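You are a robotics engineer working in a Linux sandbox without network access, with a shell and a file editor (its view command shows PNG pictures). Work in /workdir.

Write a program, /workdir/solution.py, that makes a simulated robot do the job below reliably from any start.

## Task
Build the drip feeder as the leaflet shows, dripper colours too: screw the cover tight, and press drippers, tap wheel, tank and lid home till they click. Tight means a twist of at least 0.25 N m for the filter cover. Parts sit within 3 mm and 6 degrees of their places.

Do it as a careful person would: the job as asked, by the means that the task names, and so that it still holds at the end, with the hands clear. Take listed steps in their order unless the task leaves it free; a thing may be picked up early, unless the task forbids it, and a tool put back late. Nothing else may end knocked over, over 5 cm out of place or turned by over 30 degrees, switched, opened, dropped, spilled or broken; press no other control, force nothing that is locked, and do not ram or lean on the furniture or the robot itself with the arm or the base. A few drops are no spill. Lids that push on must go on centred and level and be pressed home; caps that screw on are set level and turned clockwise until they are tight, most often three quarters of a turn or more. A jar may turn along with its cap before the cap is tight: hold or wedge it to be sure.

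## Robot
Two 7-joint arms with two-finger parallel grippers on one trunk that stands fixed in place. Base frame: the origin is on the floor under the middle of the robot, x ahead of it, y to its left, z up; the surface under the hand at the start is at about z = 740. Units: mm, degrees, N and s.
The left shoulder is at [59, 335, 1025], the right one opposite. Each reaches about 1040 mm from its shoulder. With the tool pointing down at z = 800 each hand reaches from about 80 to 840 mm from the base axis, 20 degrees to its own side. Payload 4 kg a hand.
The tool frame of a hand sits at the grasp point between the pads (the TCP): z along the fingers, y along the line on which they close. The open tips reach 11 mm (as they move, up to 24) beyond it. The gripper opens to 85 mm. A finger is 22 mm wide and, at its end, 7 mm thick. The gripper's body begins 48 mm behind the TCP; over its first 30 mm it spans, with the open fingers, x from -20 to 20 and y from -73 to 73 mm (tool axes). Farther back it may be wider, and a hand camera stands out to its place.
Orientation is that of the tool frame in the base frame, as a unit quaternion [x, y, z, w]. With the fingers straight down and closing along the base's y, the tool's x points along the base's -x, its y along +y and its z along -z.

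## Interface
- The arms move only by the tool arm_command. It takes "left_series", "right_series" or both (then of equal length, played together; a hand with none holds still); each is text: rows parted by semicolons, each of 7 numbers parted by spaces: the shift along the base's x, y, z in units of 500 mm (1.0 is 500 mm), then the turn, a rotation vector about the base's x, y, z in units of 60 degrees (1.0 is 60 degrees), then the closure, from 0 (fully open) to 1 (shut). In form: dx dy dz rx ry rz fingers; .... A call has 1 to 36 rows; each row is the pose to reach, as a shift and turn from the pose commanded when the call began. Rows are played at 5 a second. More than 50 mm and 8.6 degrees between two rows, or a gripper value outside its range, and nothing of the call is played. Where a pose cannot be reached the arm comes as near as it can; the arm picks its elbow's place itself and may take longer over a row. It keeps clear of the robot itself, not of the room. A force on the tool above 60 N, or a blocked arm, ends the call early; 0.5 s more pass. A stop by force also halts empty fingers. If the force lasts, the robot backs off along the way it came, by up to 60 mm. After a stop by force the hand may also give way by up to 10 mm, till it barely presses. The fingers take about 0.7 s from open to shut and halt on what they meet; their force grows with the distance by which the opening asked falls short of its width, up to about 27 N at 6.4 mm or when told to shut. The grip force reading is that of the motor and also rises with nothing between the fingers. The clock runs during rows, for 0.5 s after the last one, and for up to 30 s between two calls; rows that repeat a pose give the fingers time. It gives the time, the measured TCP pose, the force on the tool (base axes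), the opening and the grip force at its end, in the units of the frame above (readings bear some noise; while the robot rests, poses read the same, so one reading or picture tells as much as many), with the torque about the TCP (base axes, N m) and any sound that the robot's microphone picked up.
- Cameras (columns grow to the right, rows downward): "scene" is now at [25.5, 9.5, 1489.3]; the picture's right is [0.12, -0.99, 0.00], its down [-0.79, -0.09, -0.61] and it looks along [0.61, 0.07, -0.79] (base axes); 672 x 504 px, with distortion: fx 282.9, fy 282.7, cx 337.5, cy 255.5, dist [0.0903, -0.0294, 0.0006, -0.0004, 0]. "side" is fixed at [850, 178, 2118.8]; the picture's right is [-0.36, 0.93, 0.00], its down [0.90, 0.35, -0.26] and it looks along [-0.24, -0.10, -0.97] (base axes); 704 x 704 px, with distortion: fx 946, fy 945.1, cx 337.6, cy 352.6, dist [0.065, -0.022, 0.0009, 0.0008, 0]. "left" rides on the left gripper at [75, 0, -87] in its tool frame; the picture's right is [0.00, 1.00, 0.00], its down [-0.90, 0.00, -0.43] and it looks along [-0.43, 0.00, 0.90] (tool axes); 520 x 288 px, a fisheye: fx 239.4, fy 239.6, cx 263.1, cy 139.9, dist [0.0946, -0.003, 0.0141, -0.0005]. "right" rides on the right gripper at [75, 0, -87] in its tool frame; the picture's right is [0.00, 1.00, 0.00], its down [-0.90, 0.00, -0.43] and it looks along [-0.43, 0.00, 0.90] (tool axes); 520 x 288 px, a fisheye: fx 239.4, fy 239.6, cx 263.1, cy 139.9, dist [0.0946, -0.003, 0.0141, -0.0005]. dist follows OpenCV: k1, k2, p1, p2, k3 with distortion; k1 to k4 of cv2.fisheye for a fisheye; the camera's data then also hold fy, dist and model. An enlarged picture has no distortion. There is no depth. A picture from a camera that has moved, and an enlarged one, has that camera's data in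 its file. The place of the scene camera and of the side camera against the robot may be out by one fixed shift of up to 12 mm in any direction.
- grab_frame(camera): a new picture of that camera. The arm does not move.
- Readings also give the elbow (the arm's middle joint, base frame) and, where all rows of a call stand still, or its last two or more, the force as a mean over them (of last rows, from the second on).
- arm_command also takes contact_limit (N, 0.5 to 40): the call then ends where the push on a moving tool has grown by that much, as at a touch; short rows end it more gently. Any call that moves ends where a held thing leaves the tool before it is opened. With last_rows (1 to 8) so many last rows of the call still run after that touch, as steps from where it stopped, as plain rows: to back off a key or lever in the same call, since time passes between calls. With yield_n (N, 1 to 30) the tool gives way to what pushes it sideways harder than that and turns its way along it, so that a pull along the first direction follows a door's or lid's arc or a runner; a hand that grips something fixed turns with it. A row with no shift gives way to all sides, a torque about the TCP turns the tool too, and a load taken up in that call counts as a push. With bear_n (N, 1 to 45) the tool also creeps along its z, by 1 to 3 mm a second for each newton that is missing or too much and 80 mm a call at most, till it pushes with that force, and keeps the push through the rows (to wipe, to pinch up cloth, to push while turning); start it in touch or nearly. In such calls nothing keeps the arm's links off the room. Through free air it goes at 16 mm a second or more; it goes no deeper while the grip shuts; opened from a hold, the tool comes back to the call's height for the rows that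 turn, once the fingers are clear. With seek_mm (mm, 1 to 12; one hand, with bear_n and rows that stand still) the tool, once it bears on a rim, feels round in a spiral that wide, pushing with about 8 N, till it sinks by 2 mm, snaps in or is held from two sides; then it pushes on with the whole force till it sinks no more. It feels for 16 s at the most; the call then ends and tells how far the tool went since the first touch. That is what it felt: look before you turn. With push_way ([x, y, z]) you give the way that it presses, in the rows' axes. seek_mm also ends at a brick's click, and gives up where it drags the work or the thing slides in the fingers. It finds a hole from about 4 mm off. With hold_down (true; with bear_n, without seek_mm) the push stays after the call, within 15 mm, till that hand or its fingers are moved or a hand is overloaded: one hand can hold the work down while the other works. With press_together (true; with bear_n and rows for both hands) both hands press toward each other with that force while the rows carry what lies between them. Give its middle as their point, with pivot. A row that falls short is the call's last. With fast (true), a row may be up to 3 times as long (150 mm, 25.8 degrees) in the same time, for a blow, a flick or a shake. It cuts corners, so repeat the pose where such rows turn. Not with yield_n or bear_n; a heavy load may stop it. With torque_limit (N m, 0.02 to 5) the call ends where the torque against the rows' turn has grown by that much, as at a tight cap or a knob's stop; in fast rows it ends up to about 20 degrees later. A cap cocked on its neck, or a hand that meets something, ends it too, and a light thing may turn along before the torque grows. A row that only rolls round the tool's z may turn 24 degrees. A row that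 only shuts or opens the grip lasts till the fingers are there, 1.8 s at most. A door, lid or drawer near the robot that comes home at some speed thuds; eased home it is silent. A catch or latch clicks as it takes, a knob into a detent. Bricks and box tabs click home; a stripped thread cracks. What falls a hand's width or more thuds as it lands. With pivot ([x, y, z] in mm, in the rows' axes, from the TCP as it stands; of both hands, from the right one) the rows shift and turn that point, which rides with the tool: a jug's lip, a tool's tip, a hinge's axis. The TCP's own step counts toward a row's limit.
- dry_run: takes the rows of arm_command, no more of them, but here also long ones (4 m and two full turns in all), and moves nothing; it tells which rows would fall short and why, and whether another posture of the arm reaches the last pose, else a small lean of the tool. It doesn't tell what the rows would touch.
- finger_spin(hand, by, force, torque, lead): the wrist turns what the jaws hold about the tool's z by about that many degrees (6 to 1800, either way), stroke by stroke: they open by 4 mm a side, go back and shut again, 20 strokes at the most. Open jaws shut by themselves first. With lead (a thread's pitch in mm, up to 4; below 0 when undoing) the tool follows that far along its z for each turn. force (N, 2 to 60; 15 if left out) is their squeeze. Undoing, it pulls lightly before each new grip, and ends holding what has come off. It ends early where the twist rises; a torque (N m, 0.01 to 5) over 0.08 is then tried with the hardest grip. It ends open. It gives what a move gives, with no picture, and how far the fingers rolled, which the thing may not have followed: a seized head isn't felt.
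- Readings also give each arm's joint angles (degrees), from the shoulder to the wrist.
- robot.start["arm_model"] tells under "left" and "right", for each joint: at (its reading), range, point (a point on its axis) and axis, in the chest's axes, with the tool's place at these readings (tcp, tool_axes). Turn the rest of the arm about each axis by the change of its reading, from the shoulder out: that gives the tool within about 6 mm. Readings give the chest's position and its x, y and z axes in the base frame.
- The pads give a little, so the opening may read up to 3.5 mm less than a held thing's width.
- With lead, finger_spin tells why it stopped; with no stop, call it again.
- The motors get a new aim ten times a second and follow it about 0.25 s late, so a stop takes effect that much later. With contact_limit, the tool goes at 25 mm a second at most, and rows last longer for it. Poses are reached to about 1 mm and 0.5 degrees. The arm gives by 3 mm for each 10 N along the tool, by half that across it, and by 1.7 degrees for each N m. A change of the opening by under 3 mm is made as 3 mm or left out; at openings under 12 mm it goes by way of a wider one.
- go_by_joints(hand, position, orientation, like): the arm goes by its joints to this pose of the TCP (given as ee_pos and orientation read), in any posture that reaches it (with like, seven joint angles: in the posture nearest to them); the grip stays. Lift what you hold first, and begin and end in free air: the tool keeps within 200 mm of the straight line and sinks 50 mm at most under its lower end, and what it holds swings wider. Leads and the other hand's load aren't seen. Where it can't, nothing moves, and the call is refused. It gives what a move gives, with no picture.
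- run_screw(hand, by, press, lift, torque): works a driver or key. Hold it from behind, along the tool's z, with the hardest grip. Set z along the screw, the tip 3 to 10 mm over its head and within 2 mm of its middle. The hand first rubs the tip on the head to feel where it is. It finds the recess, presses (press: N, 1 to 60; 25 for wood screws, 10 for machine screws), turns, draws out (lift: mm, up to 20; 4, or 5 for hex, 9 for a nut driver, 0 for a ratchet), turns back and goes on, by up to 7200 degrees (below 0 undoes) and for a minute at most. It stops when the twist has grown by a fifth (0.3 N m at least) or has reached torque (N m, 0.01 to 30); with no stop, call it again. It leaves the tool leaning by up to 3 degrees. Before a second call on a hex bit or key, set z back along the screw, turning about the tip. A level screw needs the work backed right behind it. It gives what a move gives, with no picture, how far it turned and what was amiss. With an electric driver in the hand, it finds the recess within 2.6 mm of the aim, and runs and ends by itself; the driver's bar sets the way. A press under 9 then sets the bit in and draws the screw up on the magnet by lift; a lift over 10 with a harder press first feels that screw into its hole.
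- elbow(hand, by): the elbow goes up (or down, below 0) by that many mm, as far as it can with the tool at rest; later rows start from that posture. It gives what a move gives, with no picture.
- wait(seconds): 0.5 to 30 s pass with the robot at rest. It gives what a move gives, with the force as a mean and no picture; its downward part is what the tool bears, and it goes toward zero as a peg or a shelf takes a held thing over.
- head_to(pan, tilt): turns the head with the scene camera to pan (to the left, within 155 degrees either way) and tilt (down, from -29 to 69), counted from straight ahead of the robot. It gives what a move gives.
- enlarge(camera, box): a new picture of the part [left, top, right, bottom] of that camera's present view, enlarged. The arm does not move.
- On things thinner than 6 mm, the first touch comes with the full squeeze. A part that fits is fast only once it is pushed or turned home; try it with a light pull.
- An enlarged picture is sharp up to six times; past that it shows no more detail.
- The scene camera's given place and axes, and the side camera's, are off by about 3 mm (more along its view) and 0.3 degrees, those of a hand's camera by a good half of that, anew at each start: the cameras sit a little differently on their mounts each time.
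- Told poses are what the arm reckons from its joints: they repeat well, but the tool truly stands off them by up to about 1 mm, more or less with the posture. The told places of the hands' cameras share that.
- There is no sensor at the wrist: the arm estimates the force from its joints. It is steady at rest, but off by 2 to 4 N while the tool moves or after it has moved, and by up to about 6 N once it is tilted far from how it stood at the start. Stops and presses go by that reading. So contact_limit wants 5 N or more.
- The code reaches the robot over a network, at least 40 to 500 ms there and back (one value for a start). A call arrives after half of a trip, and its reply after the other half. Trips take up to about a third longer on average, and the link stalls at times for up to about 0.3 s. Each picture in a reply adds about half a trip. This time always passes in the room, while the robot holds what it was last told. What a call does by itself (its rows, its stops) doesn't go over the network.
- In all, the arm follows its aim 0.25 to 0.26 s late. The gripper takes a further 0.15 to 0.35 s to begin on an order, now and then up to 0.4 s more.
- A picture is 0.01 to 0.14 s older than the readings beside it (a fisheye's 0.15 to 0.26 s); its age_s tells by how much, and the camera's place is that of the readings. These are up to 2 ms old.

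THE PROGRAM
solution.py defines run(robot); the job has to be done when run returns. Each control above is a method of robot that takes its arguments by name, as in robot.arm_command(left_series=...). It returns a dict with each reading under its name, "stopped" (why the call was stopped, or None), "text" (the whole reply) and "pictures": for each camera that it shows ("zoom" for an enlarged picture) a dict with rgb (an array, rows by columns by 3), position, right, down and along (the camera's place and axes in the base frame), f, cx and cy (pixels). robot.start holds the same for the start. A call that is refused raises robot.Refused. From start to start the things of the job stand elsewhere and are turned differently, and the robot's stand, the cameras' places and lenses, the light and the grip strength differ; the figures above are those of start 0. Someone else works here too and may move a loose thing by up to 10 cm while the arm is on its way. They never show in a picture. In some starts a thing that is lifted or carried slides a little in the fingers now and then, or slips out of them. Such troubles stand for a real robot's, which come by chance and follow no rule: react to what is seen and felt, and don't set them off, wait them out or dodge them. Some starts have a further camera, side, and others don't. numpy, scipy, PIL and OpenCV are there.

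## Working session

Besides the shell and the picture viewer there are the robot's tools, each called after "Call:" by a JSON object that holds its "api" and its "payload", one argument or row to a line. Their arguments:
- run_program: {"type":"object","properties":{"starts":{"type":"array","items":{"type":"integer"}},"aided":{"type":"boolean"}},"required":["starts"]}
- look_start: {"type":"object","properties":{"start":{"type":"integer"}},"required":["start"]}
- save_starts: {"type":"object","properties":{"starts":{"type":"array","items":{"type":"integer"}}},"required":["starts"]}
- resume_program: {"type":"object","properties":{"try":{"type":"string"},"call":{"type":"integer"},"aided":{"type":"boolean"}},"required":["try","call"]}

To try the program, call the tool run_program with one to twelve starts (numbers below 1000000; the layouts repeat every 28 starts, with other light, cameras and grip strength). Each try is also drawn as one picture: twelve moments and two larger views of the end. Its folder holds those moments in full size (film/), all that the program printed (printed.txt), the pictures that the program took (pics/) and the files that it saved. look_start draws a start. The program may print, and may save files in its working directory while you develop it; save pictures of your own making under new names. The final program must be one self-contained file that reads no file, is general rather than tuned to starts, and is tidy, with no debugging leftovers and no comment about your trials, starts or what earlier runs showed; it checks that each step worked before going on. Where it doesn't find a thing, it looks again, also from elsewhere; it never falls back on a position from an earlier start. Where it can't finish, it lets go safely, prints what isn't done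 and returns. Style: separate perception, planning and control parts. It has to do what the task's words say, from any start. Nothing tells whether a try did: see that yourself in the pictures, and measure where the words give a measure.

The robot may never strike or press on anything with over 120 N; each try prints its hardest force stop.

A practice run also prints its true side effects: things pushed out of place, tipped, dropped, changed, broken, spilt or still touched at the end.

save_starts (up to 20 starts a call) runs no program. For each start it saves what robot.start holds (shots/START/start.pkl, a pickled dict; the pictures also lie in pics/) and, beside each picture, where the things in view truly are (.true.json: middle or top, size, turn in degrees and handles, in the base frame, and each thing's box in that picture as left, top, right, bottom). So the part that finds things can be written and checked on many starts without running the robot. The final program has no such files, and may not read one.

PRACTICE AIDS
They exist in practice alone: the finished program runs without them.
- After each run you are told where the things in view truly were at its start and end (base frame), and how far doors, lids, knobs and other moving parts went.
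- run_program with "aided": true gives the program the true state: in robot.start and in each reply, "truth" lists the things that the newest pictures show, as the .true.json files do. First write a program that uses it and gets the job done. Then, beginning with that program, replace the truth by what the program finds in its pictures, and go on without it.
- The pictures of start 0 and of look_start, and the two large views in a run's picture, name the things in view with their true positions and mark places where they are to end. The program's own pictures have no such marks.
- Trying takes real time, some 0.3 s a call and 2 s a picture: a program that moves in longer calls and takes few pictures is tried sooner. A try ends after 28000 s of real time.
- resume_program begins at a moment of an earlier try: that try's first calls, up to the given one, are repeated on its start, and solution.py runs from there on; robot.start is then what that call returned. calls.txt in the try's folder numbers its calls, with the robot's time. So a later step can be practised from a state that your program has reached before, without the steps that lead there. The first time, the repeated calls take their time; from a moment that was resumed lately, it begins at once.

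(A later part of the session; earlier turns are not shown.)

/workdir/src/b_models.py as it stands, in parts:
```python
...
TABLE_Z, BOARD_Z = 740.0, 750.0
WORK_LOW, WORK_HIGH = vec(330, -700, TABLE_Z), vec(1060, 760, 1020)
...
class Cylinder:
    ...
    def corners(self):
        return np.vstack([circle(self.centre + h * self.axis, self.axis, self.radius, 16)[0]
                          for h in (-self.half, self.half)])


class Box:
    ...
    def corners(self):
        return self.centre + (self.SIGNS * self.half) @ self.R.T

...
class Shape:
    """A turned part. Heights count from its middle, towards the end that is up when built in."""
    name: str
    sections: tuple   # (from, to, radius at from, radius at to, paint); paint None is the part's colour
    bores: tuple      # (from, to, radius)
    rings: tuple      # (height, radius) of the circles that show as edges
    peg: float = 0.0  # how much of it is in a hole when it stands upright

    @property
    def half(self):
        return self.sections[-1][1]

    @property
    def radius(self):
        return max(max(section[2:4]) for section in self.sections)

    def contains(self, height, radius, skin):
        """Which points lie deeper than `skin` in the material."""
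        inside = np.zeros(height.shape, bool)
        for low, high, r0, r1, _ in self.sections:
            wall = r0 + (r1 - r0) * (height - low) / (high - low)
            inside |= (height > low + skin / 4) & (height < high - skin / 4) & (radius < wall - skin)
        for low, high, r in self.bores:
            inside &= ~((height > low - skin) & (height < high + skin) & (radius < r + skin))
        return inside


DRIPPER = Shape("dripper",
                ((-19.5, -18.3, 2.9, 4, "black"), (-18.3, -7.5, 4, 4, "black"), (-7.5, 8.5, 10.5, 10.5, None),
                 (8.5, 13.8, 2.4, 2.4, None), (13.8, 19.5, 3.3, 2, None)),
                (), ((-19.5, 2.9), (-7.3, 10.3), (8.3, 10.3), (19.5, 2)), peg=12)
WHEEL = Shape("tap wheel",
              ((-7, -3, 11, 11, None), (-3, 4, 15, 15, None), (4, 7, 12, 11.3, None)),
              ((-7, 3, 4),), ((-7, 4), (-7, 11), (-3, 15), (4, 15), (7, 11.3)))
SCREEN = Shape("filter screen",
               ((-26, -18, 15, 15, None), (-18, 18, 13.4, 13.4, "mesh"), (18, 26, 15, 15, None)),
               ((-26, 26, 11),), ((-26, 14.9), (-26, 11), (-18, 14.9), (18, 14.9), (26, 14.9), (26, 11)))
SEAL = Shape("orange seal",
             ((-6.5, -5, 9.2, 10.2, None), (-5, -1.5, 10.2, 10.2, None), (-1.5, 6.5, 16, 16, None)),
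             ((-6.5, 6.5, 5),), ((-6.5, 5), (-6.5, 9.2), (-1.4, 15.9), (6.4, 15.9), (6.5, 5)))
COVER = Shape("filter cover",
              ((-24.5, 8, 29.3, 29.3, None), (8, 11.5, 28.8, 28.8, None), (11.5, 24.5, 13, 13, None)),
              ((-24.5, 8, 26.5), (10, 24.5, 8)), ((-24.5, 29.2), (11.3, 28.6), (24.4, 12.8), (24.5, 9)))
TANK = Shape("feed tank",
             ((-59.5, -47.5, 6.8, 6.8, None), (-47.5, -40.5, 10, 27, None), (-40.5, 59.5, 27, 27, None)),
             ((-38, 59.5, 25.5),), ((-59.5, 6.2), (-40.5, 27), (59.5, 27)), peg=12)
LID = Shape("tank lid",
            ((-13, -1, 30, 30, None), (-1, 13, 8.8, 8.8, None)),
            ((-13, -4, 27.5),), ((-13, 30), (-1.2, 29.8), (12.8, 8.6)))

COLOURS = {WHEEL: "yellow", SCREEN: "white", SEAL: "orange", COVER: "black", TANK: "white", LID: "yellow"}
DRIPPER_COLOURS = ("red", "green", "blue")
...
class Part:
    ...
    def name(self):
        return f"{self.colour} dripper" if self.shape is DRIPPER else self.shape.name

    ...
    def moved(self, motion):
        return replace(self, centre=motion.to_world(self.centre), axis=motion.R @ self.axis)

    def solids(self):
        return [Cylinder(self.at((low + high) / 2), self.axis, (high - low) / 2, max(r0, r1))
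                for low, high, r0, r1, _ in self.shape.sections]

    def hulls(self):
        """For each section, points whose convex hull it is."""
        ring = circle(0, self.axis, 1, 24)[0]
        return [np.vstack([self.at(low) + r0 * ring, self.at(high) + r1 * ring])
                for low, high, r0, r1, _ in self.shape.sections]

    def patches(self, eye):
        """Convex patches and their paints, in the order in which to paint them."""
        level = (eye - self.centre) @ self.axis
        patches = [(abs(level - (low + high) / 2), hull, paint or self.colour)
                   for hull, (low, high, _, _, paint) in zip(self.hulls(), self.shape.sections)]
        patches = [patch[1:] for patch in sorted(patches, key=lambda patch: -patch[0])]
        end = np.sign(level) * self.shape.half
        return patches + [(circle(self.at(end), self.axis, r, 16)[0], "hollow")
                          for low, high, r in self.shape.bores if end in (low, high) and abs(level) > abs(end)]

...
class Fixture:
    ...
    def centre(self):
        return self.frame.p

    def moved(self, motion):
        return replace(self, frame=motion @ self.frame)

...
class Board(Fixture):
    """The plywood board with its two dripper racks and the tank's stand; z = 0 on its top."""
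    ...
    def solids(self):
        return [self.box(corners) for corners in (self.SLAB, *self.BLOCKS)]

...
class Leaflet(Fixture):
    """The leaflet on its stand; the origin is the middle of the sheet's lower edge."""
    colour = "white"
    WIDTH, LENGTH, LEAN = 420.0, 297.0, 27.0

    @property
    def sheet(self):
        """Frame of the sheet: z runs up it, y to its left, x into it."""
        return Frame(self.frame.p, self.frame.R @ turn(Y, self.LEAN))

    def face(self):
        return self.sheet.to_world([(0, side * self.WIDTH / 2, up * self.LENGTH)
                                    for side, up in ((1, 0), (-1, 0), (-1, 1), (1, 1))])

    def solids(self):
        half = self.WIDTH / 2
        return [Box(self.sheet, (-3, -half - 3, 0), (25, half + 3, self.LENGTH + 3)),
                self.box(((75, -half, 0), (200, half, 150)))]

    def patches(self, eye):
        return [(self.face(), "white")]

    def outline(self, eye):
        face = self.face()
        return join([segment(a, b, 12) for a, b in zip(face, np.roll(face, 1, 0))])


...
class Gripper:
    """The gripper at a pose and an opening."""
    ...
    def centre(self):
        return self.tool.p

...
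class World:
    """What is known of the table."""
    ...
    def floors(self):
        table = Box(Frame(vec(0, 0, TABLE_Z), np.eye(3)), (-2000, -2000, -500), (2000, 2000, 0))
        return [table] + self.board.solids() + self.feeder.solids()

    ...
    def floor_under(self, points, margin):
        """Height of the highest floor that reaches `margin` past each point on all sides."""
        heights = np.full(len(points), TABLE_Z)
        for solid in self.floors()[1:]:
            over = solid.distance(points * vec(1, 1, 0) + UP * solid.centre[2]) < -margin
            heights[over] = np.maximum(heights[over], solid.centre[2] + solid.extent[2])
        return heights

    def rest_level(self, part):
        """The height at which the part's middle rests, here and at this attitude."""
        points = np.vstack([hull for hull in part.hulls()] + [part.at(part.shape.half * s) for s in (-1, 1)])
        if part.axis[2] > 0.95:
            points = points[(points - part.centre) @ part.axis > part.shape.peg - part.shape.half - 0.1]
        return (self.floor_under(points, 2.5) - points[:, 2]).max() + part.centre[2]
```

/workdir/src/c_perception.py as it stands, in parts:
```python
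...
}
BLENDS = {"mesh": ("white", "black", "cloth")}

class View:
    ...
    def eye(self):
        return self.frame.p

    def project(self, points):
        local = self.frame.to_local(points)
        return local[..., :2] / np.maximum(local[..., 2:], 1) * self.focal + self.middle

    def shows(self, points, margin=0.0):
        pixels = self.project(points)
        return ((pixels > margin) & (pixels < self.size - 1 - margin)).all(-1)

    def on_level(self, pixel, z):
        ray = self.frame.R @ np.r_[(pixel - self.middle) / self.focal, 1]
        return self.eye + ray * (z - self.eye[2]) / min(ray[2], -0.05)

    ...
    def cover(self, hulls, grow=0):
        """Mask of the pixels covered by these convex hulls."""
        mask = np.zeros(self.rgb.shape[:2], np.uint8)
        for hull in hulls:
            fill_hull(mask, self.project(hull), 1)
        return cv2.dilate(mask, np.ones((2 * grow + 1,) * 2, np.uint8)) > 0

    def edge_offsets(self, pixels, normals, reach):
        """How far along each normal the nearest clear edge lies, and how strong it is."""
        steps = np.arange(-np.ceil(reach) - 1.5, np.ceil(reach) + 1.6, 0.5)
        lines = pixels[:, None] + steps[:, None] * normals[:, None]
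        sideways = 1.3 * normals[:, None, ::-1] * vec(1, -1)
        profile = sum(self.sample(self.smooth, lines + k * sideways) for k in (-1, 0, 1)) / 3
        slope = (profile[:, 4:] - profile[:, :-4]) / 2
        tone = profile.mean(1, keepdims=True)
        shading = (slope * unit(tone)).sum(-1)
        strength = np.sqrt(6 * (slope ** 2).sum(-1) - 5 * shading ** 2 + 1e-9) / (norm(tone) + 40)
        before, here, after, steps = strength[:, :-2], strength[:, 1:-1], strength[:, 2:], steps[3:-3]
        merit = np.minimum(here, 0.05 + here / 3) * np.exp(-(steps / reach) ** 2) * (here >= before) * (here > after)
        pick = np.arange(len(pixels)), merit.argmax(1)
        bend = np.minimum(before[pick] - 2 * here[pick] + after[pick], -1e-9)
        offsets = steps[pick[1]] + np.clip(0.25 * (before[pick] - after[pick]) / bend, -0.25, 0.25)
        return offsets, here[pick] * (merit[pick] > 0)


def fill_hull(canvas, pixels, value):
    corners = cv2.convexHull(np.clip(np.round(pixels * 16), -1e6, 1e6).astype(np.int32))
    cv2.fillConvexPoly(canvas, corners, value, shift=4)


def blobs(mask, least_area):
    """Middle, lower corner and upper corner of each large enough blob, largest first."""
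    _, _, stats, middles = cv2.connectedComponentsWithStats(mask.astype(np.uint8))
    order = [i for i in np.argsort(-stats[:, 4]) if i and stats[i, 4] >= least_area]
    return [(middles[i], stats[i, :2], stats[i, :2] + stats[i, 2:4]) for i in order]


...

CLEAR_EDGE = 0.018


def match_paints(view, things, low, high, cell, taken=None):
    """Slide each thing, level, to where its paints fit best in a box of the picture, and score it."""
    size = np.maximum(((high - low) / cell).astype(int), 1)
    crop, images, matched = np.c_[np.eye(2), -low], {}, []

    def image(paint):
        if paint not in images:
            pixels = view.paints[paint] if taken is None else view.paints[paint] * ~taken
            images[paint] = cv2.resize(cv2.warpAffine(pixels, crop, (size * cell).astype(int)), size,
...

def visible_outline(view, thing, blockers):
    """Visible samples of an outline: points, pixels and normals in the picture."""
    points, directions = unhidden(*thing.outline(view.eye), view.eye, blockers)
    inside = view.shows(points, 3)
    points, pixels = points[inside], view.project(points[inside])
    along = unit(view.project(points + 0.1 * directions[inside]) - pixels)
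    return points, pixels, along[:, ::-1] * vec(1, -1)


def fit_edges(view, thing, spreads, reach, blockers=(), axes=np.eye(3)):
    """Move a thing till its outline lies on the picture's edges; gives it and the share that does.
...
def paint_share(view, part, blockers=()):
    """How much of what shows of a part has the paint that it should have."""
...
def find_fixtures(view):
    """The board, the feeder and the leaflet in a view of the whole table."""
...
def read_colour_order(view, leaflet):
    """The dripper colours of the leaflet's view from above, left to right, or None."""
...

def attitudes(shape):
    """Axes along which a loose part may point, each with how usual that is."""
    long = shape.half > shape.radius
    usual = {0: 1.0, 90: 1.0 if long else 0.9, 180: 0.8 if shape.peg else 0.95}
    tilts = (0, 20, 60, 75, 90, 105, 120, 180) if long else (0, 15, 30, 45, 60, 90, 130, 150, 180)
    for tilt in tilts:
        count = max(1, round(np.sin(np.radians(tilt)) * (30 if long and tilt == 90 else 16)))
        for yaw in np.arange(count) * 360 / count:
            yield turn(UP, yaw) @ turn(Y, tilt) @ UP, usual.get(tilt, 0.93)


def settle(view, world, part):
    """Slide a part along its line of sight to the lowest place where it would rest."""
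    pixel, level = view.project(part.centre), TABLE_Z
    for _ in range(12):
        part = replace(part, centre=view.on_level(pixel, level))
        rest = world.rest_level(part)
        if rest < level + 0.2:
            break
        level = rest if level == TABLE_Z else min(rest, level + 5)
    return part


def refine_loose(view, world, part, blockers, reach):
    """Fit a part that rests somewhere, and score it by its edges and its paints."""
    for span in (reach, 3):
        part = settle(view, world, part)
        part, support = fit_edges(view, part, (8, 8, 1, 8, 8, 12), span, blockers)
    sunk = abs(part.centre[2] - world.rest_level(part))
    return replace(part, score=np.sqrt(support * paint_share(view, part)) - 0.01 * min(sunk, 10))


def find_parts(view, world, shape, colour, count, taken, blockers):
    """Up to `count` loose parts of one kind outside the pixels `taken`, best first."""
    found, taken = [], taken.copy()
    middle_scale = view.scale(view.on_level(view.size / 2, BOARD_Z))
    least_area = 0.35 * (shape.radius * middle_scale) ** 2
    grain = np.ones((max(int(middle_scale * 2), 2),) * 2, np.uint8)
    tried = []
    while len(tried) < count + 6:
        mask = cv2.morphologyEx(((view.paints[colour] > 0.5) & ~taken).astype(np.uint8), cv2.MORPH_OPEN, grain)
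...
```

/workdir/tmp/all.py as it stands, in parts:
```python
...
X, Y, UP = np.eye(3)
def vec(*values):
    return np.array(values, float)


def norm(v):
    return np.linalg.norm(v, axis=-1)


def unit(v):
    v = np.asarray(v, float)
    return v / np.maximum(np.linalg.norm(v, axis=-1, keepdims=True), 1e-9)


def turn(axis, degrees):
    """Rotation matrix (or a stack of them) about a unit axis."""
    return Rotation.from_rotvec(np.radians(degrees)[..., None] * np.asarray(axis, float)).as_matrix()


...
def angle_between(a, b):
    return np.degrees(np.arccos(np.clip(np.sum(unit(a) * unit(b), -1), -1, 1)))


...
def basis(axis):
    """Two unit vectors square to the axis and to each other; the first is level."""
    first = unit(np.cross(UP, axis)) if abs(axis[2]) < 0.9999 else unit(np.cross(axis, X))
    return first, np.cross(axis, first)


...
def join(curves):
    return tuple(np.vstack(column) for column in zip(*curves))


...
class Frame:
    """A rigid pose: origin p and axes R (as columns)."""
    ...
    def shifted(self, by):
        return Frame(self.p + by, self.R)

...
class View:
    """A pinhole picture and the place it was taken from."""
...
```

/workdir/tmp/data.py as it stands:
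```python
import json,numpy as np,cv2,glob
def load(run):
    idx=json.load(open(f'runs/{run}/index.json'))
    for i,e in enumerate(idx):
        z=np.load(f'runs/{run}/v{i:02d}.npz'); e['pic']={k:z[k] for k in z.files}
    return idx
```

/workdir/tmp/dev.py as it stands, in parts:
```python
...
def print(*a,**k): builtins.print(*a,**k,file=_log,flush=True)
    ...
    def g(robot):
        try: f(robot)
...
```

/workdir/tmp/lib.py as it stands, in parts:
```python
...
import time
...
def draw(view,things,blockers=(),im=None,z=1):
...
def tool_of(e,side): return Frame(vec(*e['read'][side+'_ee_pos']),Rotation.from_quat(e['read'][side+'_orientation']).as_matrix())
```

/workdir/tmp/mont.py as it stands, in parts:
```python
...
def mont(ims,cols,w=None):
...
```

```bash
cd /workdir
grep -h -v travel runs/010_*/log.txt | cut -c1-200 | head -20; grep -c travel runs/010_*/log.txt | tr '\n' ' '; cat >> tmp/lib.py <<'E'
def views(run):
    idx=json.load(open(f'/workdir/runs/{run}/index.json'))
    for i,e in enumerate(idx):
        e['view']=View(cv2.imread(f'/workdir/runs/{run}/v{i:03d}.png')[:,:,::-1].copy(),Frame(vec(*e['p']),np.array(e['R'])),e['focal'],vec(*e['middle'])) if 'rgb' not in e else None
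    return idx
def truth0(s):
    T={}
    for c in ('side','scene'):
        for t in json.load(open(f'/workdir/shots/{s%28}/pics/000_{c}.true.json'))['things']: T[t['name'],tuple(t.get('centre',()))]=t
    return list(T.values())
STARTS=[0,4,7,8,13,14,16,21]
E
cat > tmp/t6.py <<'E'
from lib import *
ims=[]
for s in STARTS:
    v=[e for e in views(f'010_start{s}') if e['tag']=='survey'][0]['view']; print(v.size,v.focal); ims.append(v.rgb[:,:,::-1])
cv2.imwrite('tmp/m1.png',mont(ims,2,900))
E
python3 tmp/t6.py
```

```text
 swing left [-15.8  31.5 -52.4  83.3  25.1  77.4 142.1] [-87.7  38.4 -87.5  98.6  38.9  81.8 144.2] t 5.5
 swing left [-22.8  26.5 -49.7  91.1  21.   72.3 149.5] [-87.7  38.4 -87.6  98.6  38.9  81.8 144.2] t 5.2
 swing right [   1.3   17.5   48.5   99.9  -13.8   68.5 -119.2] [  32.1   57.3  -39.6   34.8 -147.5  -94.1  -23.5] t 13.6
 swing left [-19.2  18.1 -56.4  85.2  15.1  84.7 142.6] [-87.7  38.4 -87.5  98.6  38.9  81.8 144.2] t 4.9
 swing right [ -20.9   59.9  -78.8   95.4 -119.9  -77.5   91.4] [-26.1  36.  -34.  103.9  26.1  48.1  30.6] t 10.1
 swing left [ -3.1  22.  -43.8  85.3  15.3  78.8 138.4] [-87.7  38.4 -87.6  98.6  38.9  81.8 144.2] t 6.1
 swing left [ -1.5  15.7 -33.1  87.5   8.6  79.3 147.7] [-87.7  38.4 -87.6  98.6  38.9  81.8 144.2] t 6.4
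runs/010_start0/log.txt:14 runs/010_start13/log.txt:15 runs/010_start14/log.txt:15 runs/010_start16/log.txt:13 runs/010_start21/log.txt:14 runs/010_start4/log.txt:14 runs/010_start7/log.txt:14 runs/010_start8/log.txt:14 [1891.  927.] 1083.0
[1892.  927.] 1083.6
[1893.  927.] 1084.0
[1892.  927.] 1084.0
[1892.  927.] 1083.3
[1892.  927.] 1083.8
[1892.  927.] 1083.3
[1891.  926.] 1082.8
```

View /workdir/tmp/m1.png

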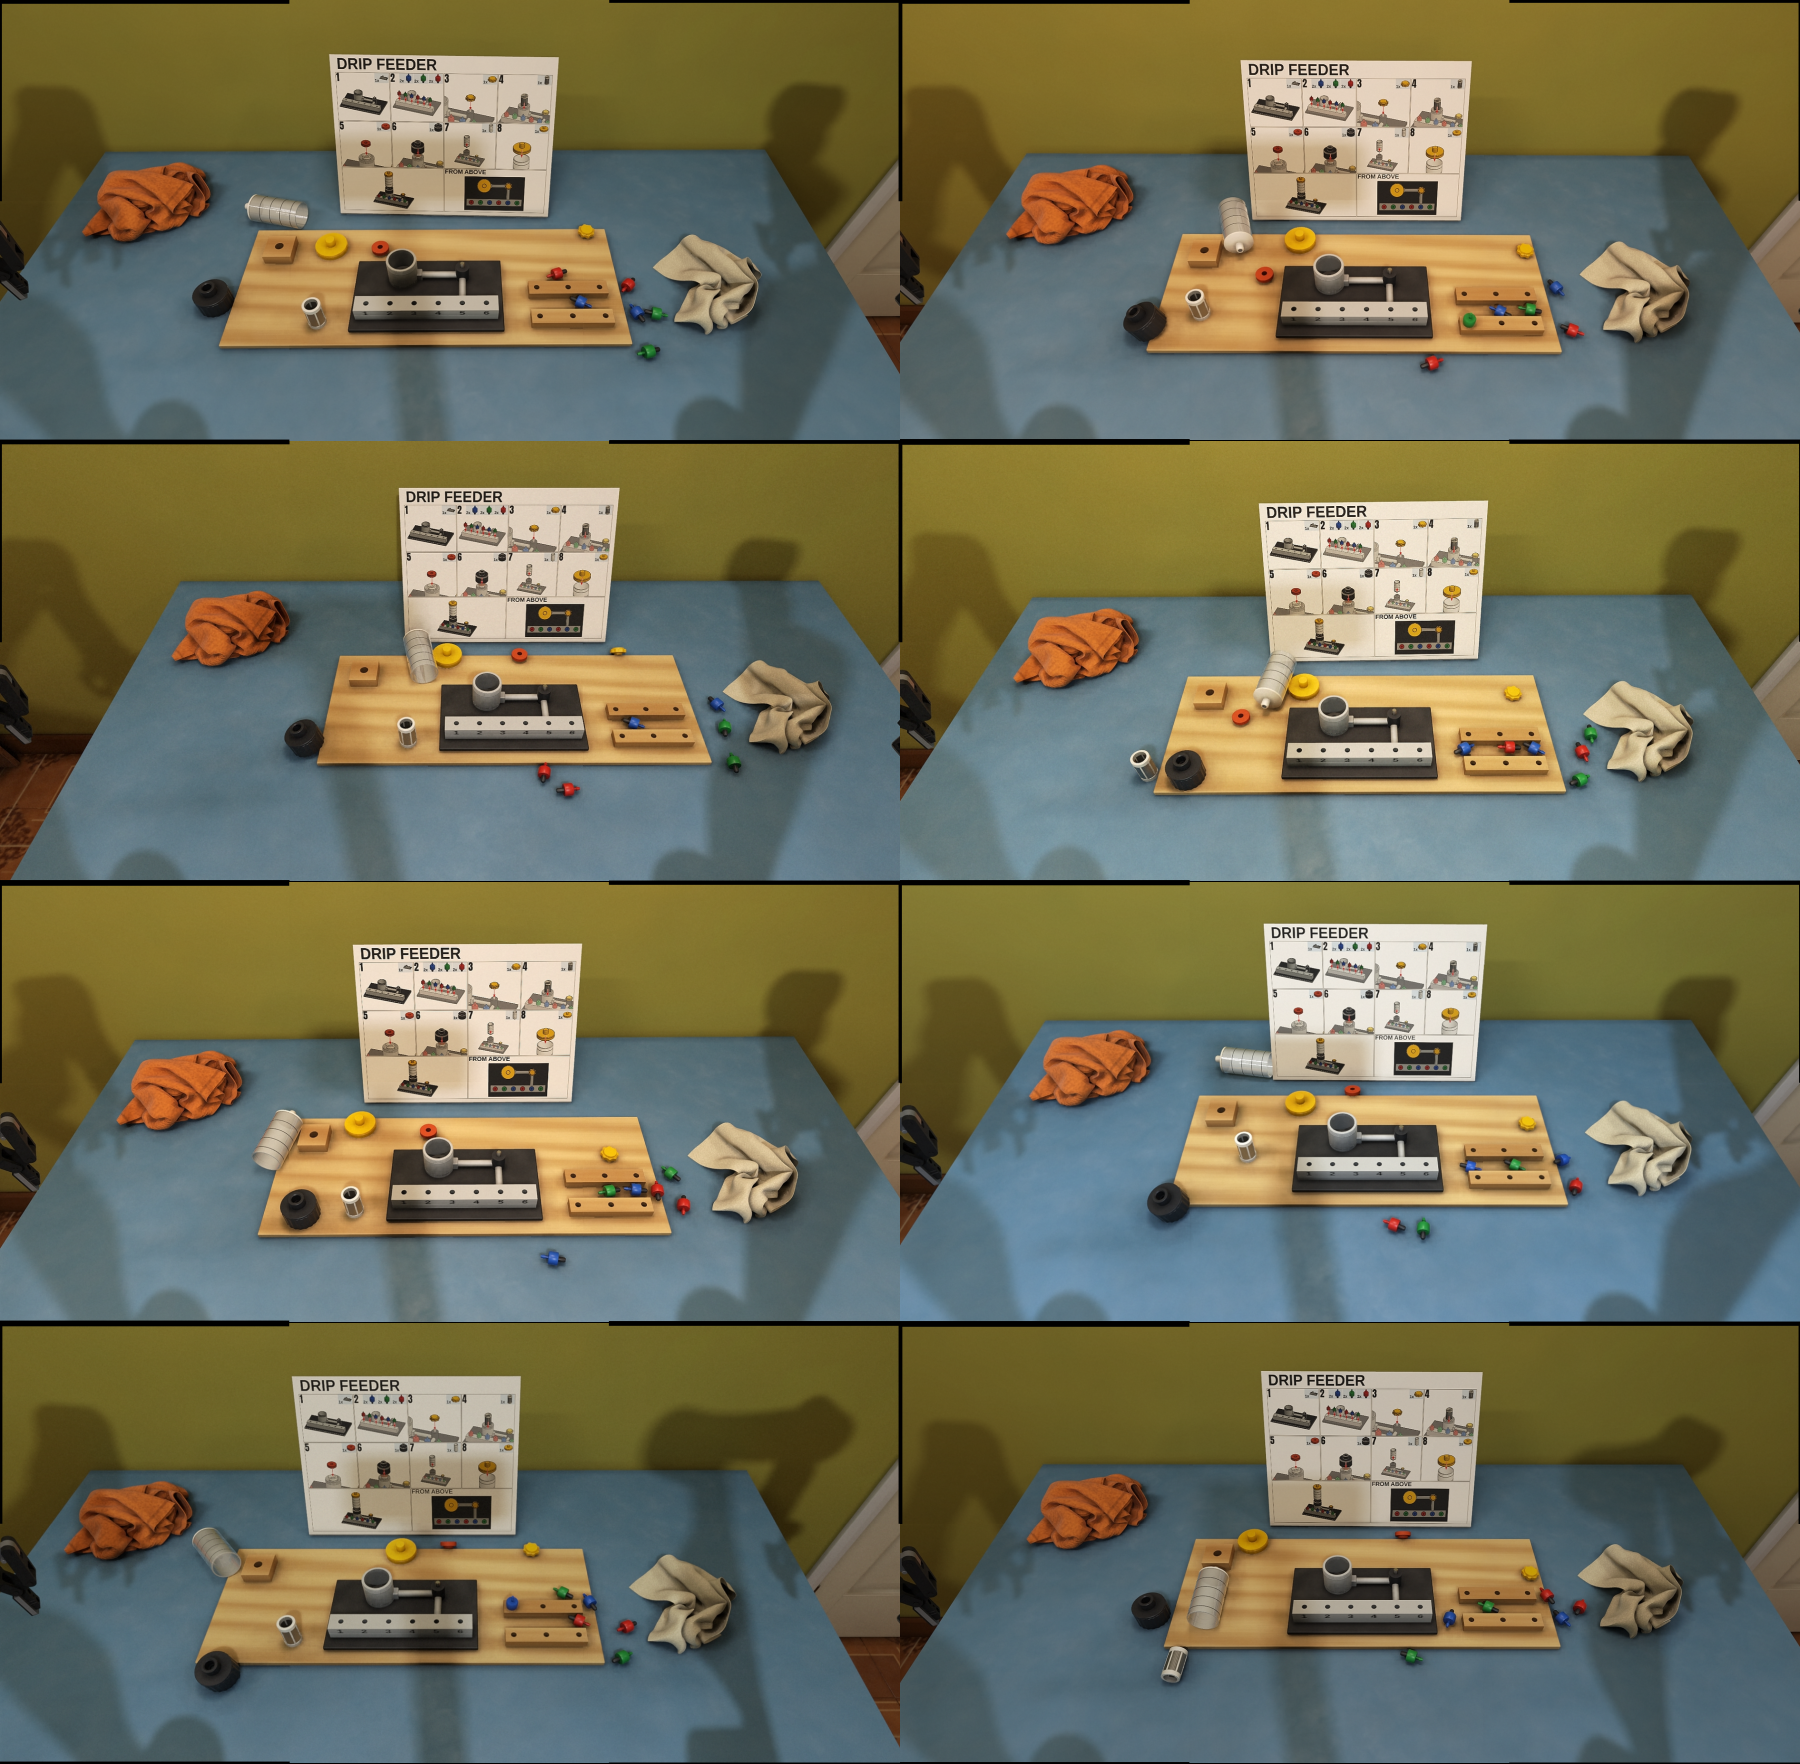

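```bash
cd /workdir && python3 - <<'E'
s=open('src/c_perception.py').read()
s=s.replace('''BLENDS = {"mesh": ("white", "black", "cloth")}''','''BLENDS = {"grey": ("white", "black", "cloth")}''')
s=s.replace('''        shading = (slope * unit(tone)).sum(-1)
        strength = np.sqrt(6 * (slope ** 2).sum(-1) - 5 * shading ** 2 + 1e-9) / (norm(tone) + 40)
''','''        strength = norm(contrast(slope, tone))
''')
s=s.replace('''def fill_hull(canvas''','''def contrast(slope, tone):
    """A colour slope against the colour around it; a change of hue counts for more than one of light."""
    shading = (slope * unit(tone)).sum(-1, keepdims=True) * unit(tone)
    return (shading + 2.5 * (slope - shading)) / (norm(tone)[..., None] + 40)


def edge_field(rgb):
    """At each pixel the edge's direction as (cos, sin) of twice its angle, times its clearness."""
    across, down = (contrast(cv2.Sobel(rgb, -1, *order, scale=1 / 8), rgb) for order in ((1, 0), (0, 1)))
    doubled = np.dstack([(across ** 2 - down ** 2).sum(-1), 2 * (across * down).sum(-1)])
    clearness = np.clip(np.sqrt(norm(doubled)) / CLEAR_EDGE / 2 - 0.3, 0, 1)
    return cv2.GaussianBlur((unit(doubled) * clearness[..., None]).astype(np.float32), (0, 0), 0.7)


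def fill_hull(canvas''')
s=s.replace("CLEAR_EDGE = 0.018\n\n\n","").replace('BLENDS = {"grey": ("white", "black", "cloth")}\n','BLENDS = {"grey": ("white", "black", "cloth")}\nCLEAR_EDGE = 0.018\n')
i=s.index('def match_paints'); j=s.index('def visible_outline')
s=s[:i]+'''def match_things(view, things, low, high, cell, unsure=None):
    """Slide each thing, level, to where it fits best in a box of the picture, and score it.

    The picture is shrunk by `cell`. The paint of the pixels `unsure` tells nothing.
    """
    size = np.maximum(((high - low) / cell).astype(int), 1)

    def shrunk(image):
        crop = cv2.warpAffine(image, np.c_[np.eye(2), -low], (size * cell).astype(int), borderMode=cv2.BORDER_REPLICATE)
        return cv2.resize(crop, size, interpolation=cv2.INTER_AREA)

    def overlap(image, template):
        return cv2.matchTemplate(image, template.astype(np.float32), cv2.TM_CCORR)

    doubt = 0 if unsure is None else shrunk(unsure.astype(np.float32))
    paints = {paint: shrunk(view.paints[paint]) * (1 - doubt) for _, paint in things[0].patches(view.eye)
              if paint != "hollow"}
    edges, matched = edge_field(shrunk(view.smooth)), []
    for thing in things:
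        patches = [(view.project(hull) / cell, paint) for hull, paint in thing.patches(view.eye)]
        spread = np.vstack([pixels for pixels, _ in patches])
        origin = spread.min(0) - 3
        canvas = np.zeros(np.minimum(spread.max(0) + 4 - origin, size).astype(int)[::-1], np.uint8)
        labels = {paint: i + 1 for i, (_, paint) in enumerate(patches)}
        for pixels, paint in patches:
            fill_hull(canvas, pixels - origin, labels[paint])
        masks = {paint: canvas == labels[paint] for paint in paints}
        band = (cv2.dilate(canvas, np.ones((5, 5), np.uint8)) > 0) & (canvas == 0)
        painted = sum(overlap(paints[paint] + 0.4 * doubt, mask) for paint, mask in masks.items())
        painted /= sum(mask.sum() for mask in masks.values()) + 2 * overlap(paints[thing.colour], band) + 1

        _, pixels, normals = visible_outline(view, thing, (), whole=True)
        spots = np.clip(np.round(pixels / cell - origin).astype(int), 0, np.array(canvas.shape[::-1]) - 1)
        lines = np.zeros((*canvas.shape, 2))
        np.add.at(lines, tuple(spots.T[::-1]), np.c_[normals ** 2 @ (1, -1), 2 * normals.prod(1)] / len(spots))

        _, score, _, at = cv2.minMaxLoc((painted + 0.15) * (overlap(edges, lines) + 0.15))
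        pixel = view.project(thing.centre) + low + (np.array(at) + 0.5 - origin) * cell - 0.5
        shift = view.on_level(pixel, thing.centre[2]) - thing.centre
        matched.append(replace(thing.moved(Frame(shift, np.eye(3))), score=score))
    return sorted(matched, key=lambda thing: -thing.score)


'''+s[j:]
s=s.replace("match_paints(","match_things(")
s=s.replace("def visible_outline(view, thing, blockers):","def visible_outline(view, thing, blockers, whole=False):").replace("inside = view.shows(points, 3)","inside = view.shows(points, 3) | whole")
i=s.index('def attitudes')
s=s[:i]+'''def attitudes(shape):
    """Axes along which a loose part may point."""
    tilts = (0, 18, 60, 76, 90, 104, 120, 180) if shape.long else (0, 15, 30, 45, 60, 90, 130, 150, 180)
    counts = [max(1, round(np.sin(np.radians(tilt)) * (30 if shape.long and tilt == 90 else 16))) for tilt in tilts]
    return [turn(UP, 360 * i / count) @ turn(Y, tilt) @ UP for tilt, count in zip(tilts, counts) for i in range(count)]


def is_stable(part):
    """Whether the part stands or lies as it would on level ground."""
    return part.axis[2] > 0.99 or (part.shape.long and abs(part.axis[2]) < 0.1)


def settle(view, world, part, window):
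    """Slide a part along its line of sight, by `window` at most, to the nearest place where it rests."""
    ray = (view.eye - part.centre) / (view.eye - part.centre)[2]
    rises = np.linspace(-window, window, 21)
    gaps = world.drop_heights(part, part.centre + rises[:, None] * ray, 1.5 + 2 / view.scale(part.centre))
    rises = (rises - gaps)[np.abs(gaps) <= window / 10]
    if not len(rises):
        return part, False
    return replace(part, centre=part.centre + ray * rises[np.abs(rises).argmin()]), True


def refine_loose(view, world, part, blockers, reach):
    """Fit a part that rests somewhere, and score it by its edges, its paints and how it rests."""
    tilt = 2.5 if is_stable(part) else 10
    sight = np.c_[(*basis(unit(view.eye - part.centre)), unit(view.eye - part.centre))]
    part, _ = settle(view, world, part, 14)
    part, _ = fit_edges(view, part, (12, 12, 5, tilt, tilt, 15), reach, blockers)
    part, rests = settle(view, world, part, 10)
    part, support = fit_edges(view, part, (8, 8, 0.5 if rests else 4, tilt, tilt, 10), 3, blockers)
    score = support * (0.4 + 0.6 * paint_share(view, part))
    return replace(part, score=score * (1 if rests else 0.9) * (1 if is_stable(part) else 0.88))


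def fit_in_box(view, world, shape, colour, low, high, unsure, blockers):
    """The best fit of a shape whose middle shows in or near a box of the picture."""
    middle = (low + high) / 2
    ground = view.on_level(middle, BOARD_Z + shape.radius)
    ground[2] = world.floor_under(ground[None], 3)[0]
    guesses = []
    for axis in attitudes(shape):
        lift = -Part(shape, colour, np.zeros(3), axis).footing()[:, 2].min()
        guesses.append(Part(shape, colour, view.on_level(middle, ground[2] + lift), axis))
    scale = view.scale(guesses[0].centre)
    margin = 1.5 * np.hypot(shape.half, shape.radius) * scale
    cell = max(np.sqrt(shape.radius) * scale / 3.2, 1)
    matches = match_things(view, guesses, low - margin, high + margin, cell, unsure)
    matches.sort(key=lambda part: -part.score * (1 if is_stable(part) else 0.85))
    picks = []
    for part in matches:
        if len(picks) < 5 and part.score > max(0.13, 0.6 * matches[0].score) \\
                and all(angle_between(part.axis, pick.axis) > 17 for pick in picks):
            picks.append(part)
    return max((refine_loose(view, world, part, blockers, 2 + 1.5 * cell) for part in picks),
               key=lambda part: part.score, default=None)


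def find_parts(view, world, shape, colour, count, taken, blockers):
    """Up to `count` loose parts of one kind outside the pixels `taken`, best first."""
    found, tried, taken = [], [], taken.copy()
    scale = view.scale(view.on_level(view.size / 2, BOARD_Z))
    grain = np.ones((max(int(2.5 * scale), 2),) * 2, np.uint8)
    while len(tried) < count + 6:
        mask = cv2.morphologyEx(((view.paints[colour] > 0.5) & ~taken).astype(np.uint8), cv2.MORPH_OPEN, grain)
        spots = [spot for spot in blobs(mask, 0.35 * (shape.radius * scale) ** 2)
                 if all(norm(spot[0] - old) > 2 for old in tried) and norm(spot[2] - spot[1]) < 220 * scale]
        if not spots:
            break
        middle, low, high = spots[0]
        tried.append(middle)
        part = fit_in_box(view, world, shape, colour, low, high, taken, blockers)
        if part is not None and part.score > LEAST_SCORE:
            found.append(part)
            taken |= view.cover(part.hulls(), 2)
    return sorted(found, key=lambda part: -part.score)[:count]


LEAST_SCORE = 0.3
'''
s=s.replace("    sight = np.c_[(*basis(unit(view.eye - part.centre)), unit(view.eye - part.centre))]\n","")
open('src/c_perception.py','w').write(s)
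s=open('src/b_models.py').read()
s=s.replace('"mesh"','None').replace('SCREEN: "white"','SCREEN: "grey"').replace('TANK: "white"','TANK: "grey"')
s=s.replace('''    def contains(self''','''    @property
    def long(self):
        return self.half > self.radius

    def contains(self''')
s=s.replace('''    def patches(self, eye):
        """Convex''','''    def footing(self):
        """Points of its skin that it may rest on; upright, its peg is taken to be in a hole."""
        points = np.vstack(self.hulls())
        sunk = self.shape.peg if self.axis[2] > 0.97 else 0
        return points[(points - self.centre) @ self.axis > sunk - self.shape.half - 0.1]

    def patches(self, eye):
        """Convex''')
i=s.index('    def rest_level')
s=s[:i]+'''    def drop_heights(self, part, centres, margin):
        """How far the part would fall from each of these places."""
        points = (part.footing() - part.centre + centres[:, None]).reshape(-1, 3)
        return (points[:, 2] - self.floor_under(points, margin)).reshape(len(centres), -1).min(1)
'''
s=s.replace('''        for solid in self.floors()[1:]:
            over =''','''        low, high = points.min(0), points.max(0)
        for solid in self.floors()[1:]:
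            if (solid.centre + solid.extent < low)[:2].any() or (solid.centre - solid.extent > high)[:2].any():
                continue
            over =''')
s=s.replace("WIDTH, LENGTH, LEAN = 420.0, 297.0, 27.0","WIDTH, LENGTH, LEAN = 420.0, 297.0, 25.8")
open('src/b_models.py','w').write(s)
E
cat > tmp/t5.py <<'E'
from lib import *
from multiprocessing import Pool
cv2.setNumThreads(1)
KINDS=[(DRIPPER,c,2) for c in DRIPPER_COLOURS]+[(s,COLOURS[s],1) for s in (LID,WHEEL,SEAL,COVER,TANK,SCREEN)]
def axis_err(p,t):
    tilt=angle_between(p.axis,UP)
    if p.shape is SCREEN: tilt=min(tilt,180-tilt)
    return abs(min(tilt,180-tilt if t['tilt']>60 else 999)-min(t['tilt'],180-t['tilt']))
def one(st):
    D=views(f'010_start{st}'); out=[];near=[];log=[]
    v=[e for e in D if e['tag']=='survey'][0]['view']; T=truth0(st); t0=time.time()
    b,f,l=find_fixtures(v)
    tb=[t for t in T if t['name']=='plywood board'][0]; sh=vec(*tb['centre'][:2],750)-b.centre
    v.frame=v.frame.shifted(sh); M=Frame(sh,np.eye(3)); b,f,l=b.moved(M),f.moved(M),l.moved(M); w=World(b,f,l)
    log.append(f"== {st} sh {sh} sc {b.score:.2f} {f.score:.2f} {l.score:.2f} feeder {f.centre-b.centre} leaf {l.centre-b.centre} {''.join(c[0] for c in read_colour_order(v,l) or '-')}")
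    taken=v.cover([s.corners() for s in f.solids()]+[l.face()],3)
    taken|=~v.cover([Box(Frame(np.zeros(3),np.eye(3)),WORK_LOW,WORK_HIGH*vec(1,1,0)+UP*760).corners()])
    blockers=b.solids()+f.solids(); parts=[]; sc=[]
    for shape,colour,n in KINDS:
        ps=find_parts(v,w,shape,colour,n,taken,blockers)
        for p in ps:
            tt=min([t for t in T if t['name']==p.name],key=lambda t:norm(p.centre-t['centre'])); sc.append(round(p.score*100))
            if norm(p.centre-tt['centre'])>4 or axis_err(p,tt)>7: log.append(f"  {p.name} {p.centre-tt['centre']} {p.axis} {tt['tilt']} {p.score:.2f}")
            taken|=v.cover(p.hulls(),2); parts.append(p)
        if len(ps)<n: log.append(f'  MISSING {shape.name} {colour}')
    log.append(f'  scores {sc} t {time.time()-t0:.1f}')
    im=draw(v,parts,blockers,z=3)
    for p in parts:
        c=(v.project(p.centre)*3).astype(int); h=int(p.shape.half*1.1+p.shape.radius+6)*3; out.append(cv2.resize(im[max(c[1]-h,0):c[1]+h,max(c[0]-h,0):c[0]+h],(150,150),interpolation=cv2.INTER_AREA))
    out+=[np.zeros((150,150,3),np.uint8)]*(12-len(out)); sc=[]
    w=World(Board(Frame(vec(*tb['centre'][:2],750),np.eye(3))),f,l)
    for e in D:
        if e['tag'].startswith('near'):
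            side=e['tag'].split()[-1]; name=' '.join(e['tag'].split()[1:-1]); hv=e['view']; g=Gripper(tool_of(e,side),e['read'][side+'_opening'])
            shape,colour=(DRIPPER,name.split()[0]) if 'dripper' in name else [(s,c) for s,c in COLOURS.items() if s.name==name][0]
            p=fit_in_box(hv,w,shape,colour,hv.size*.4,hv.size*.6,hv.cover([s.corners() for s in g.solids()[:2]+g.solids()[3:5]]),blockers+g.solids())
            if p is None: log.append('  near MISSING '+name); near.append(draw(hv,[])); continue
            tt=min([t for t in e['truth'] if t['name']==p.name],key=lambda t:norm(p.centre-t['centre'])); sc.append(round(p.score*100))
            if norm(p.centre-tt['centre'])>4.5 or axis_err(p,tt)>5 or p.score<.45:
                log.append(f"  near {p.name} {p.centre-tt['centre']} {p.axis} {tt['tilt']} {p.score:.2f}"); near.append(draw(hv,[p],blockers+g.solids()))
    log.append(f'  near scores {sc}')
    return out,near,log
if __name__=='__main__':
    R=Pool(2).map(one,[int(a) for a in sys.argv[1:]] or STARTS)
    for r in R: print('\n'.join(r[2]))
    cv2.imwrite('tmp/m1.png',mont(sum([r[0] for r in R],[]),12)); n=sum([r[1] for r in R],[])
    if n: cv2.imwrite('tmp/m2.png',mont(n[:20],5,330))
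E
export OMP_NUM_THREADS=1 OPENBLAS_NUM_THREADS=1; time python3 tmp/t5.py
```

```text
== 0 sh [-5.66 -7.9  -3.89] sc 0.88 0.91 0.75 feeder [-31.77  -0.16   0.2 ] leaf [191.02 -22.76  -8.57] rgbrbg
  MISSING feed tank grey
  scores [76, 60, 85, 78, 80, 71, 88, 87, 87, 68, 87] t 20.1
  near tap wheel [-0.58 -0.22  0.56] [ 0.05 -0.01  1.  ] 0 0.45
  near scores [64, 70, 72, 73, 45, 49, 72, 72, 87, 76]
== 4 sh [ 5.6  -9.9  -1.04] sc 0.79 0.90 0.81 feeder [-31.6   -0.3   -0.15] leaf [189.25  -0.28  -8.24] rgbrbg
  MISSING feed tank grey
  scores [83, 75, 77, 68, 79, 72, 91, 82, 91, 61, 74] t 20.6
  near green dripper [ 1.32 -0.08  2.79] [ 0.18 -0.06  0.98] 0 0.64
  near filter cover [  3.33   0.29 -10.7 ] [-0.1  -0.11 -0.99] 18 0.25
  near feed tank [17.53  3.87 -1.64] [-0.96 -0.29  0.02] 91 0.65
  near tank lid [ 3.22 -0.72 -3.73] [ 0.37 -0.08  0.93] 0 0.45
  near scores [64, 63, 56, 60, 46, 47, 56, 25, 65, 45]
== 7 sh [-5.06 -7.99  4.8 ] sc 0.89 0.89 0.84 feeder [-31.89  -0.21   0.06] leaf [190.21   1.53  -8.66] rgbrbg
  tap wheel [-1.13  0.91  0.83] [-0.87  0.04 -0.5 ] 51 0.47
  filter cover [-0.92 -0.62 -0.76] [0.75 0.67 0.01] 11 0.59
  feed tank [ 117.28 -366.5    -9.12] [-0.97  0.23  0.03] 90 0.56
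  scores [78, 76, 87, 81, 85, 74, 82, 47, 84, 59, 56, 80] t 20.2
  near filter cover [ 4.02 10.49  5.97] [0.07 0.52 0.85] 11 0.34
  near tank lid [ -1.36  -1.09 -15.14] [-0.12  0.08 -0.99] 0 0.51
  near scores [67, 69, 77, 75, 86, 47, 52, 34, 75, 51]
== 8 sh [ 1.43 -1.11  4.47] sc 0.93 0.91 0.78 feeder [-31.93   0.71   0.06] leaf [192.21 -26.83  -7.5 ] rgbrbg
  feed tank [-128.58 -259.11    8.22] [-1.   -0.    0.01] 90 0.49
  filter screen [ 123.41 -313.72    9.76] [ 0.67  0.39 -0.63] 0 0.74
  scores [80, 67, 81, 78, 70, 64, 88, 84, 87, 54, 49, 74] t 20.1
  near tap wheel [-0.33  0.98  0.64] [0.01 0.05 1.  ] 0 0.42
  near filter cover [-0.35 -0.47  0.65] [0. 0. 1.] 0 0.43
  near tank lid [0.98 0.81 0.69] [-0.02 -0.03  1.  ] 0 0.42
  near scores [63, 65, 53, 51, 42, 65, 59, 43, 83, 42]
== 13 sh [4.44 7.26 3.75] sc 0.87 0.91 0.76 feeder [-31.55   0.54  -0.06] leaf [192.48  -6.04  -8.86] rgbrbg
  feed tank [ 319.64 -126.63   -9.93] [-0.98 -0.18 -0.01] 91 0.52
  scores [78, 75, 84, 75, 88, 69, 90, 80, 83, 55, 52, 86] t 19.7
  near tap wheel [2.3  0.1  0.38] [0.01 0.06 1.  ] 0 0.41
  near scores [71, 59, 71, 73, 41, 51, 61, 73, 78, 84]
== 14 sh [ 1.79 12.14 -5.2 ] sc 0.91 0.85 0.75 feeder [-32.17   0.4    0.09] leaf [195.37 -12.88  -8.2 ] rgbrbg
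  blue dripper [-1.14  0.12  1.76] [-0.52  0.69  0.5 ] 102 0.63
  filter cover [-5.16 -3.21  3.19] [-0.07  0.03  1.  ] 13 0.47
  scores [80, 74, 74, 71, 74, 63, 87, 81, 63, 47, 72, 83] t 20.1
  near blue dripper [-7.59 -0.8  -4.44] [-0.33 -0.95 -0.01] 90 0.68
  near tap wheel [ 0.83 -2.73  3.3 ] [-0.1   0.35  0.93] 0 0.49
  near filter cover [4.84 1.05 4.15] [-0.02  0.03  1.  ] 13 0.30
  near tank lid [  1.26   2.66 -16.05] [ 0.19  0.08 -0.98] 0 0.57
  near scores [70, 68, 55, 74, 49, 54, 52, 30, 79, 57]
== 16 sh [-14.55  -0.22  -3.48] sc 0.83 0.90 0.82 feeder [-32.23  -0.19  -0.09] leaf [190.32  -0.7   -8.22] rgbrbg
  blue dripper [-8.75  1.12 11.89] [-0.43  0.06  0.9 ] 0 0.67
  scores [73, 71, 73, 72, 77, 67, 87, 79, 56, 56, 78, 91] t 18.9
  near blue dripper [ 2.48 -3.9  12.57] [ 0.19 -0.21  0.96] 0 0.39
  near red dripper [-0.8   1.33  0.38] [-0.43  0.9   0.02] 90 0.38
  near orange seal [ 0.35 -1.91  0.41] [0.74 0.02 0.68] 44 0.40
  near tap wheel [-1.63  1.05  0.51] [0.02 0.06 1.  ] 0 0.44
  near filter cover [ 0.87 -4.18  2.72] [-0.06 -0.03  1.  ] 12 0.27
  near feed tank [-15.66 -18.28   0.38] [ 0.75  0.65 -0.11] 83 0.69
  near scores [49, 39, 47, 38, 40, 44, 49, 27, 69, 48]
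== 21 sh [-1.18  2.85  4.22] sc 0.87 0.89 0.78 feeder [-31.61  -0.04   0.04] leaf [187.86 -15.64  -9.29] rgbrbg
  filter screen [126.4  -33.13  15.09] [-0.05  0.98  0.17] 90 0.56
  scores [77, 75, 92, 78, 79, 71, 87, 80, 49, 61, 95, 56] t 19.6
  near blue dripper [ 3.58 -0.18  0.64] [-0.94  0.32 -0.08] 90 0.39
  near tap wheel [0.7  0.48 0.48] [ 0.02 -0.01  1.  ] 0 0.34
  near scores [39, 52, 54, 55, 49, 34, 76, 66, 75, 66]
real	1m46.342s
user	3m27.476s
sys	0m0.870s
```

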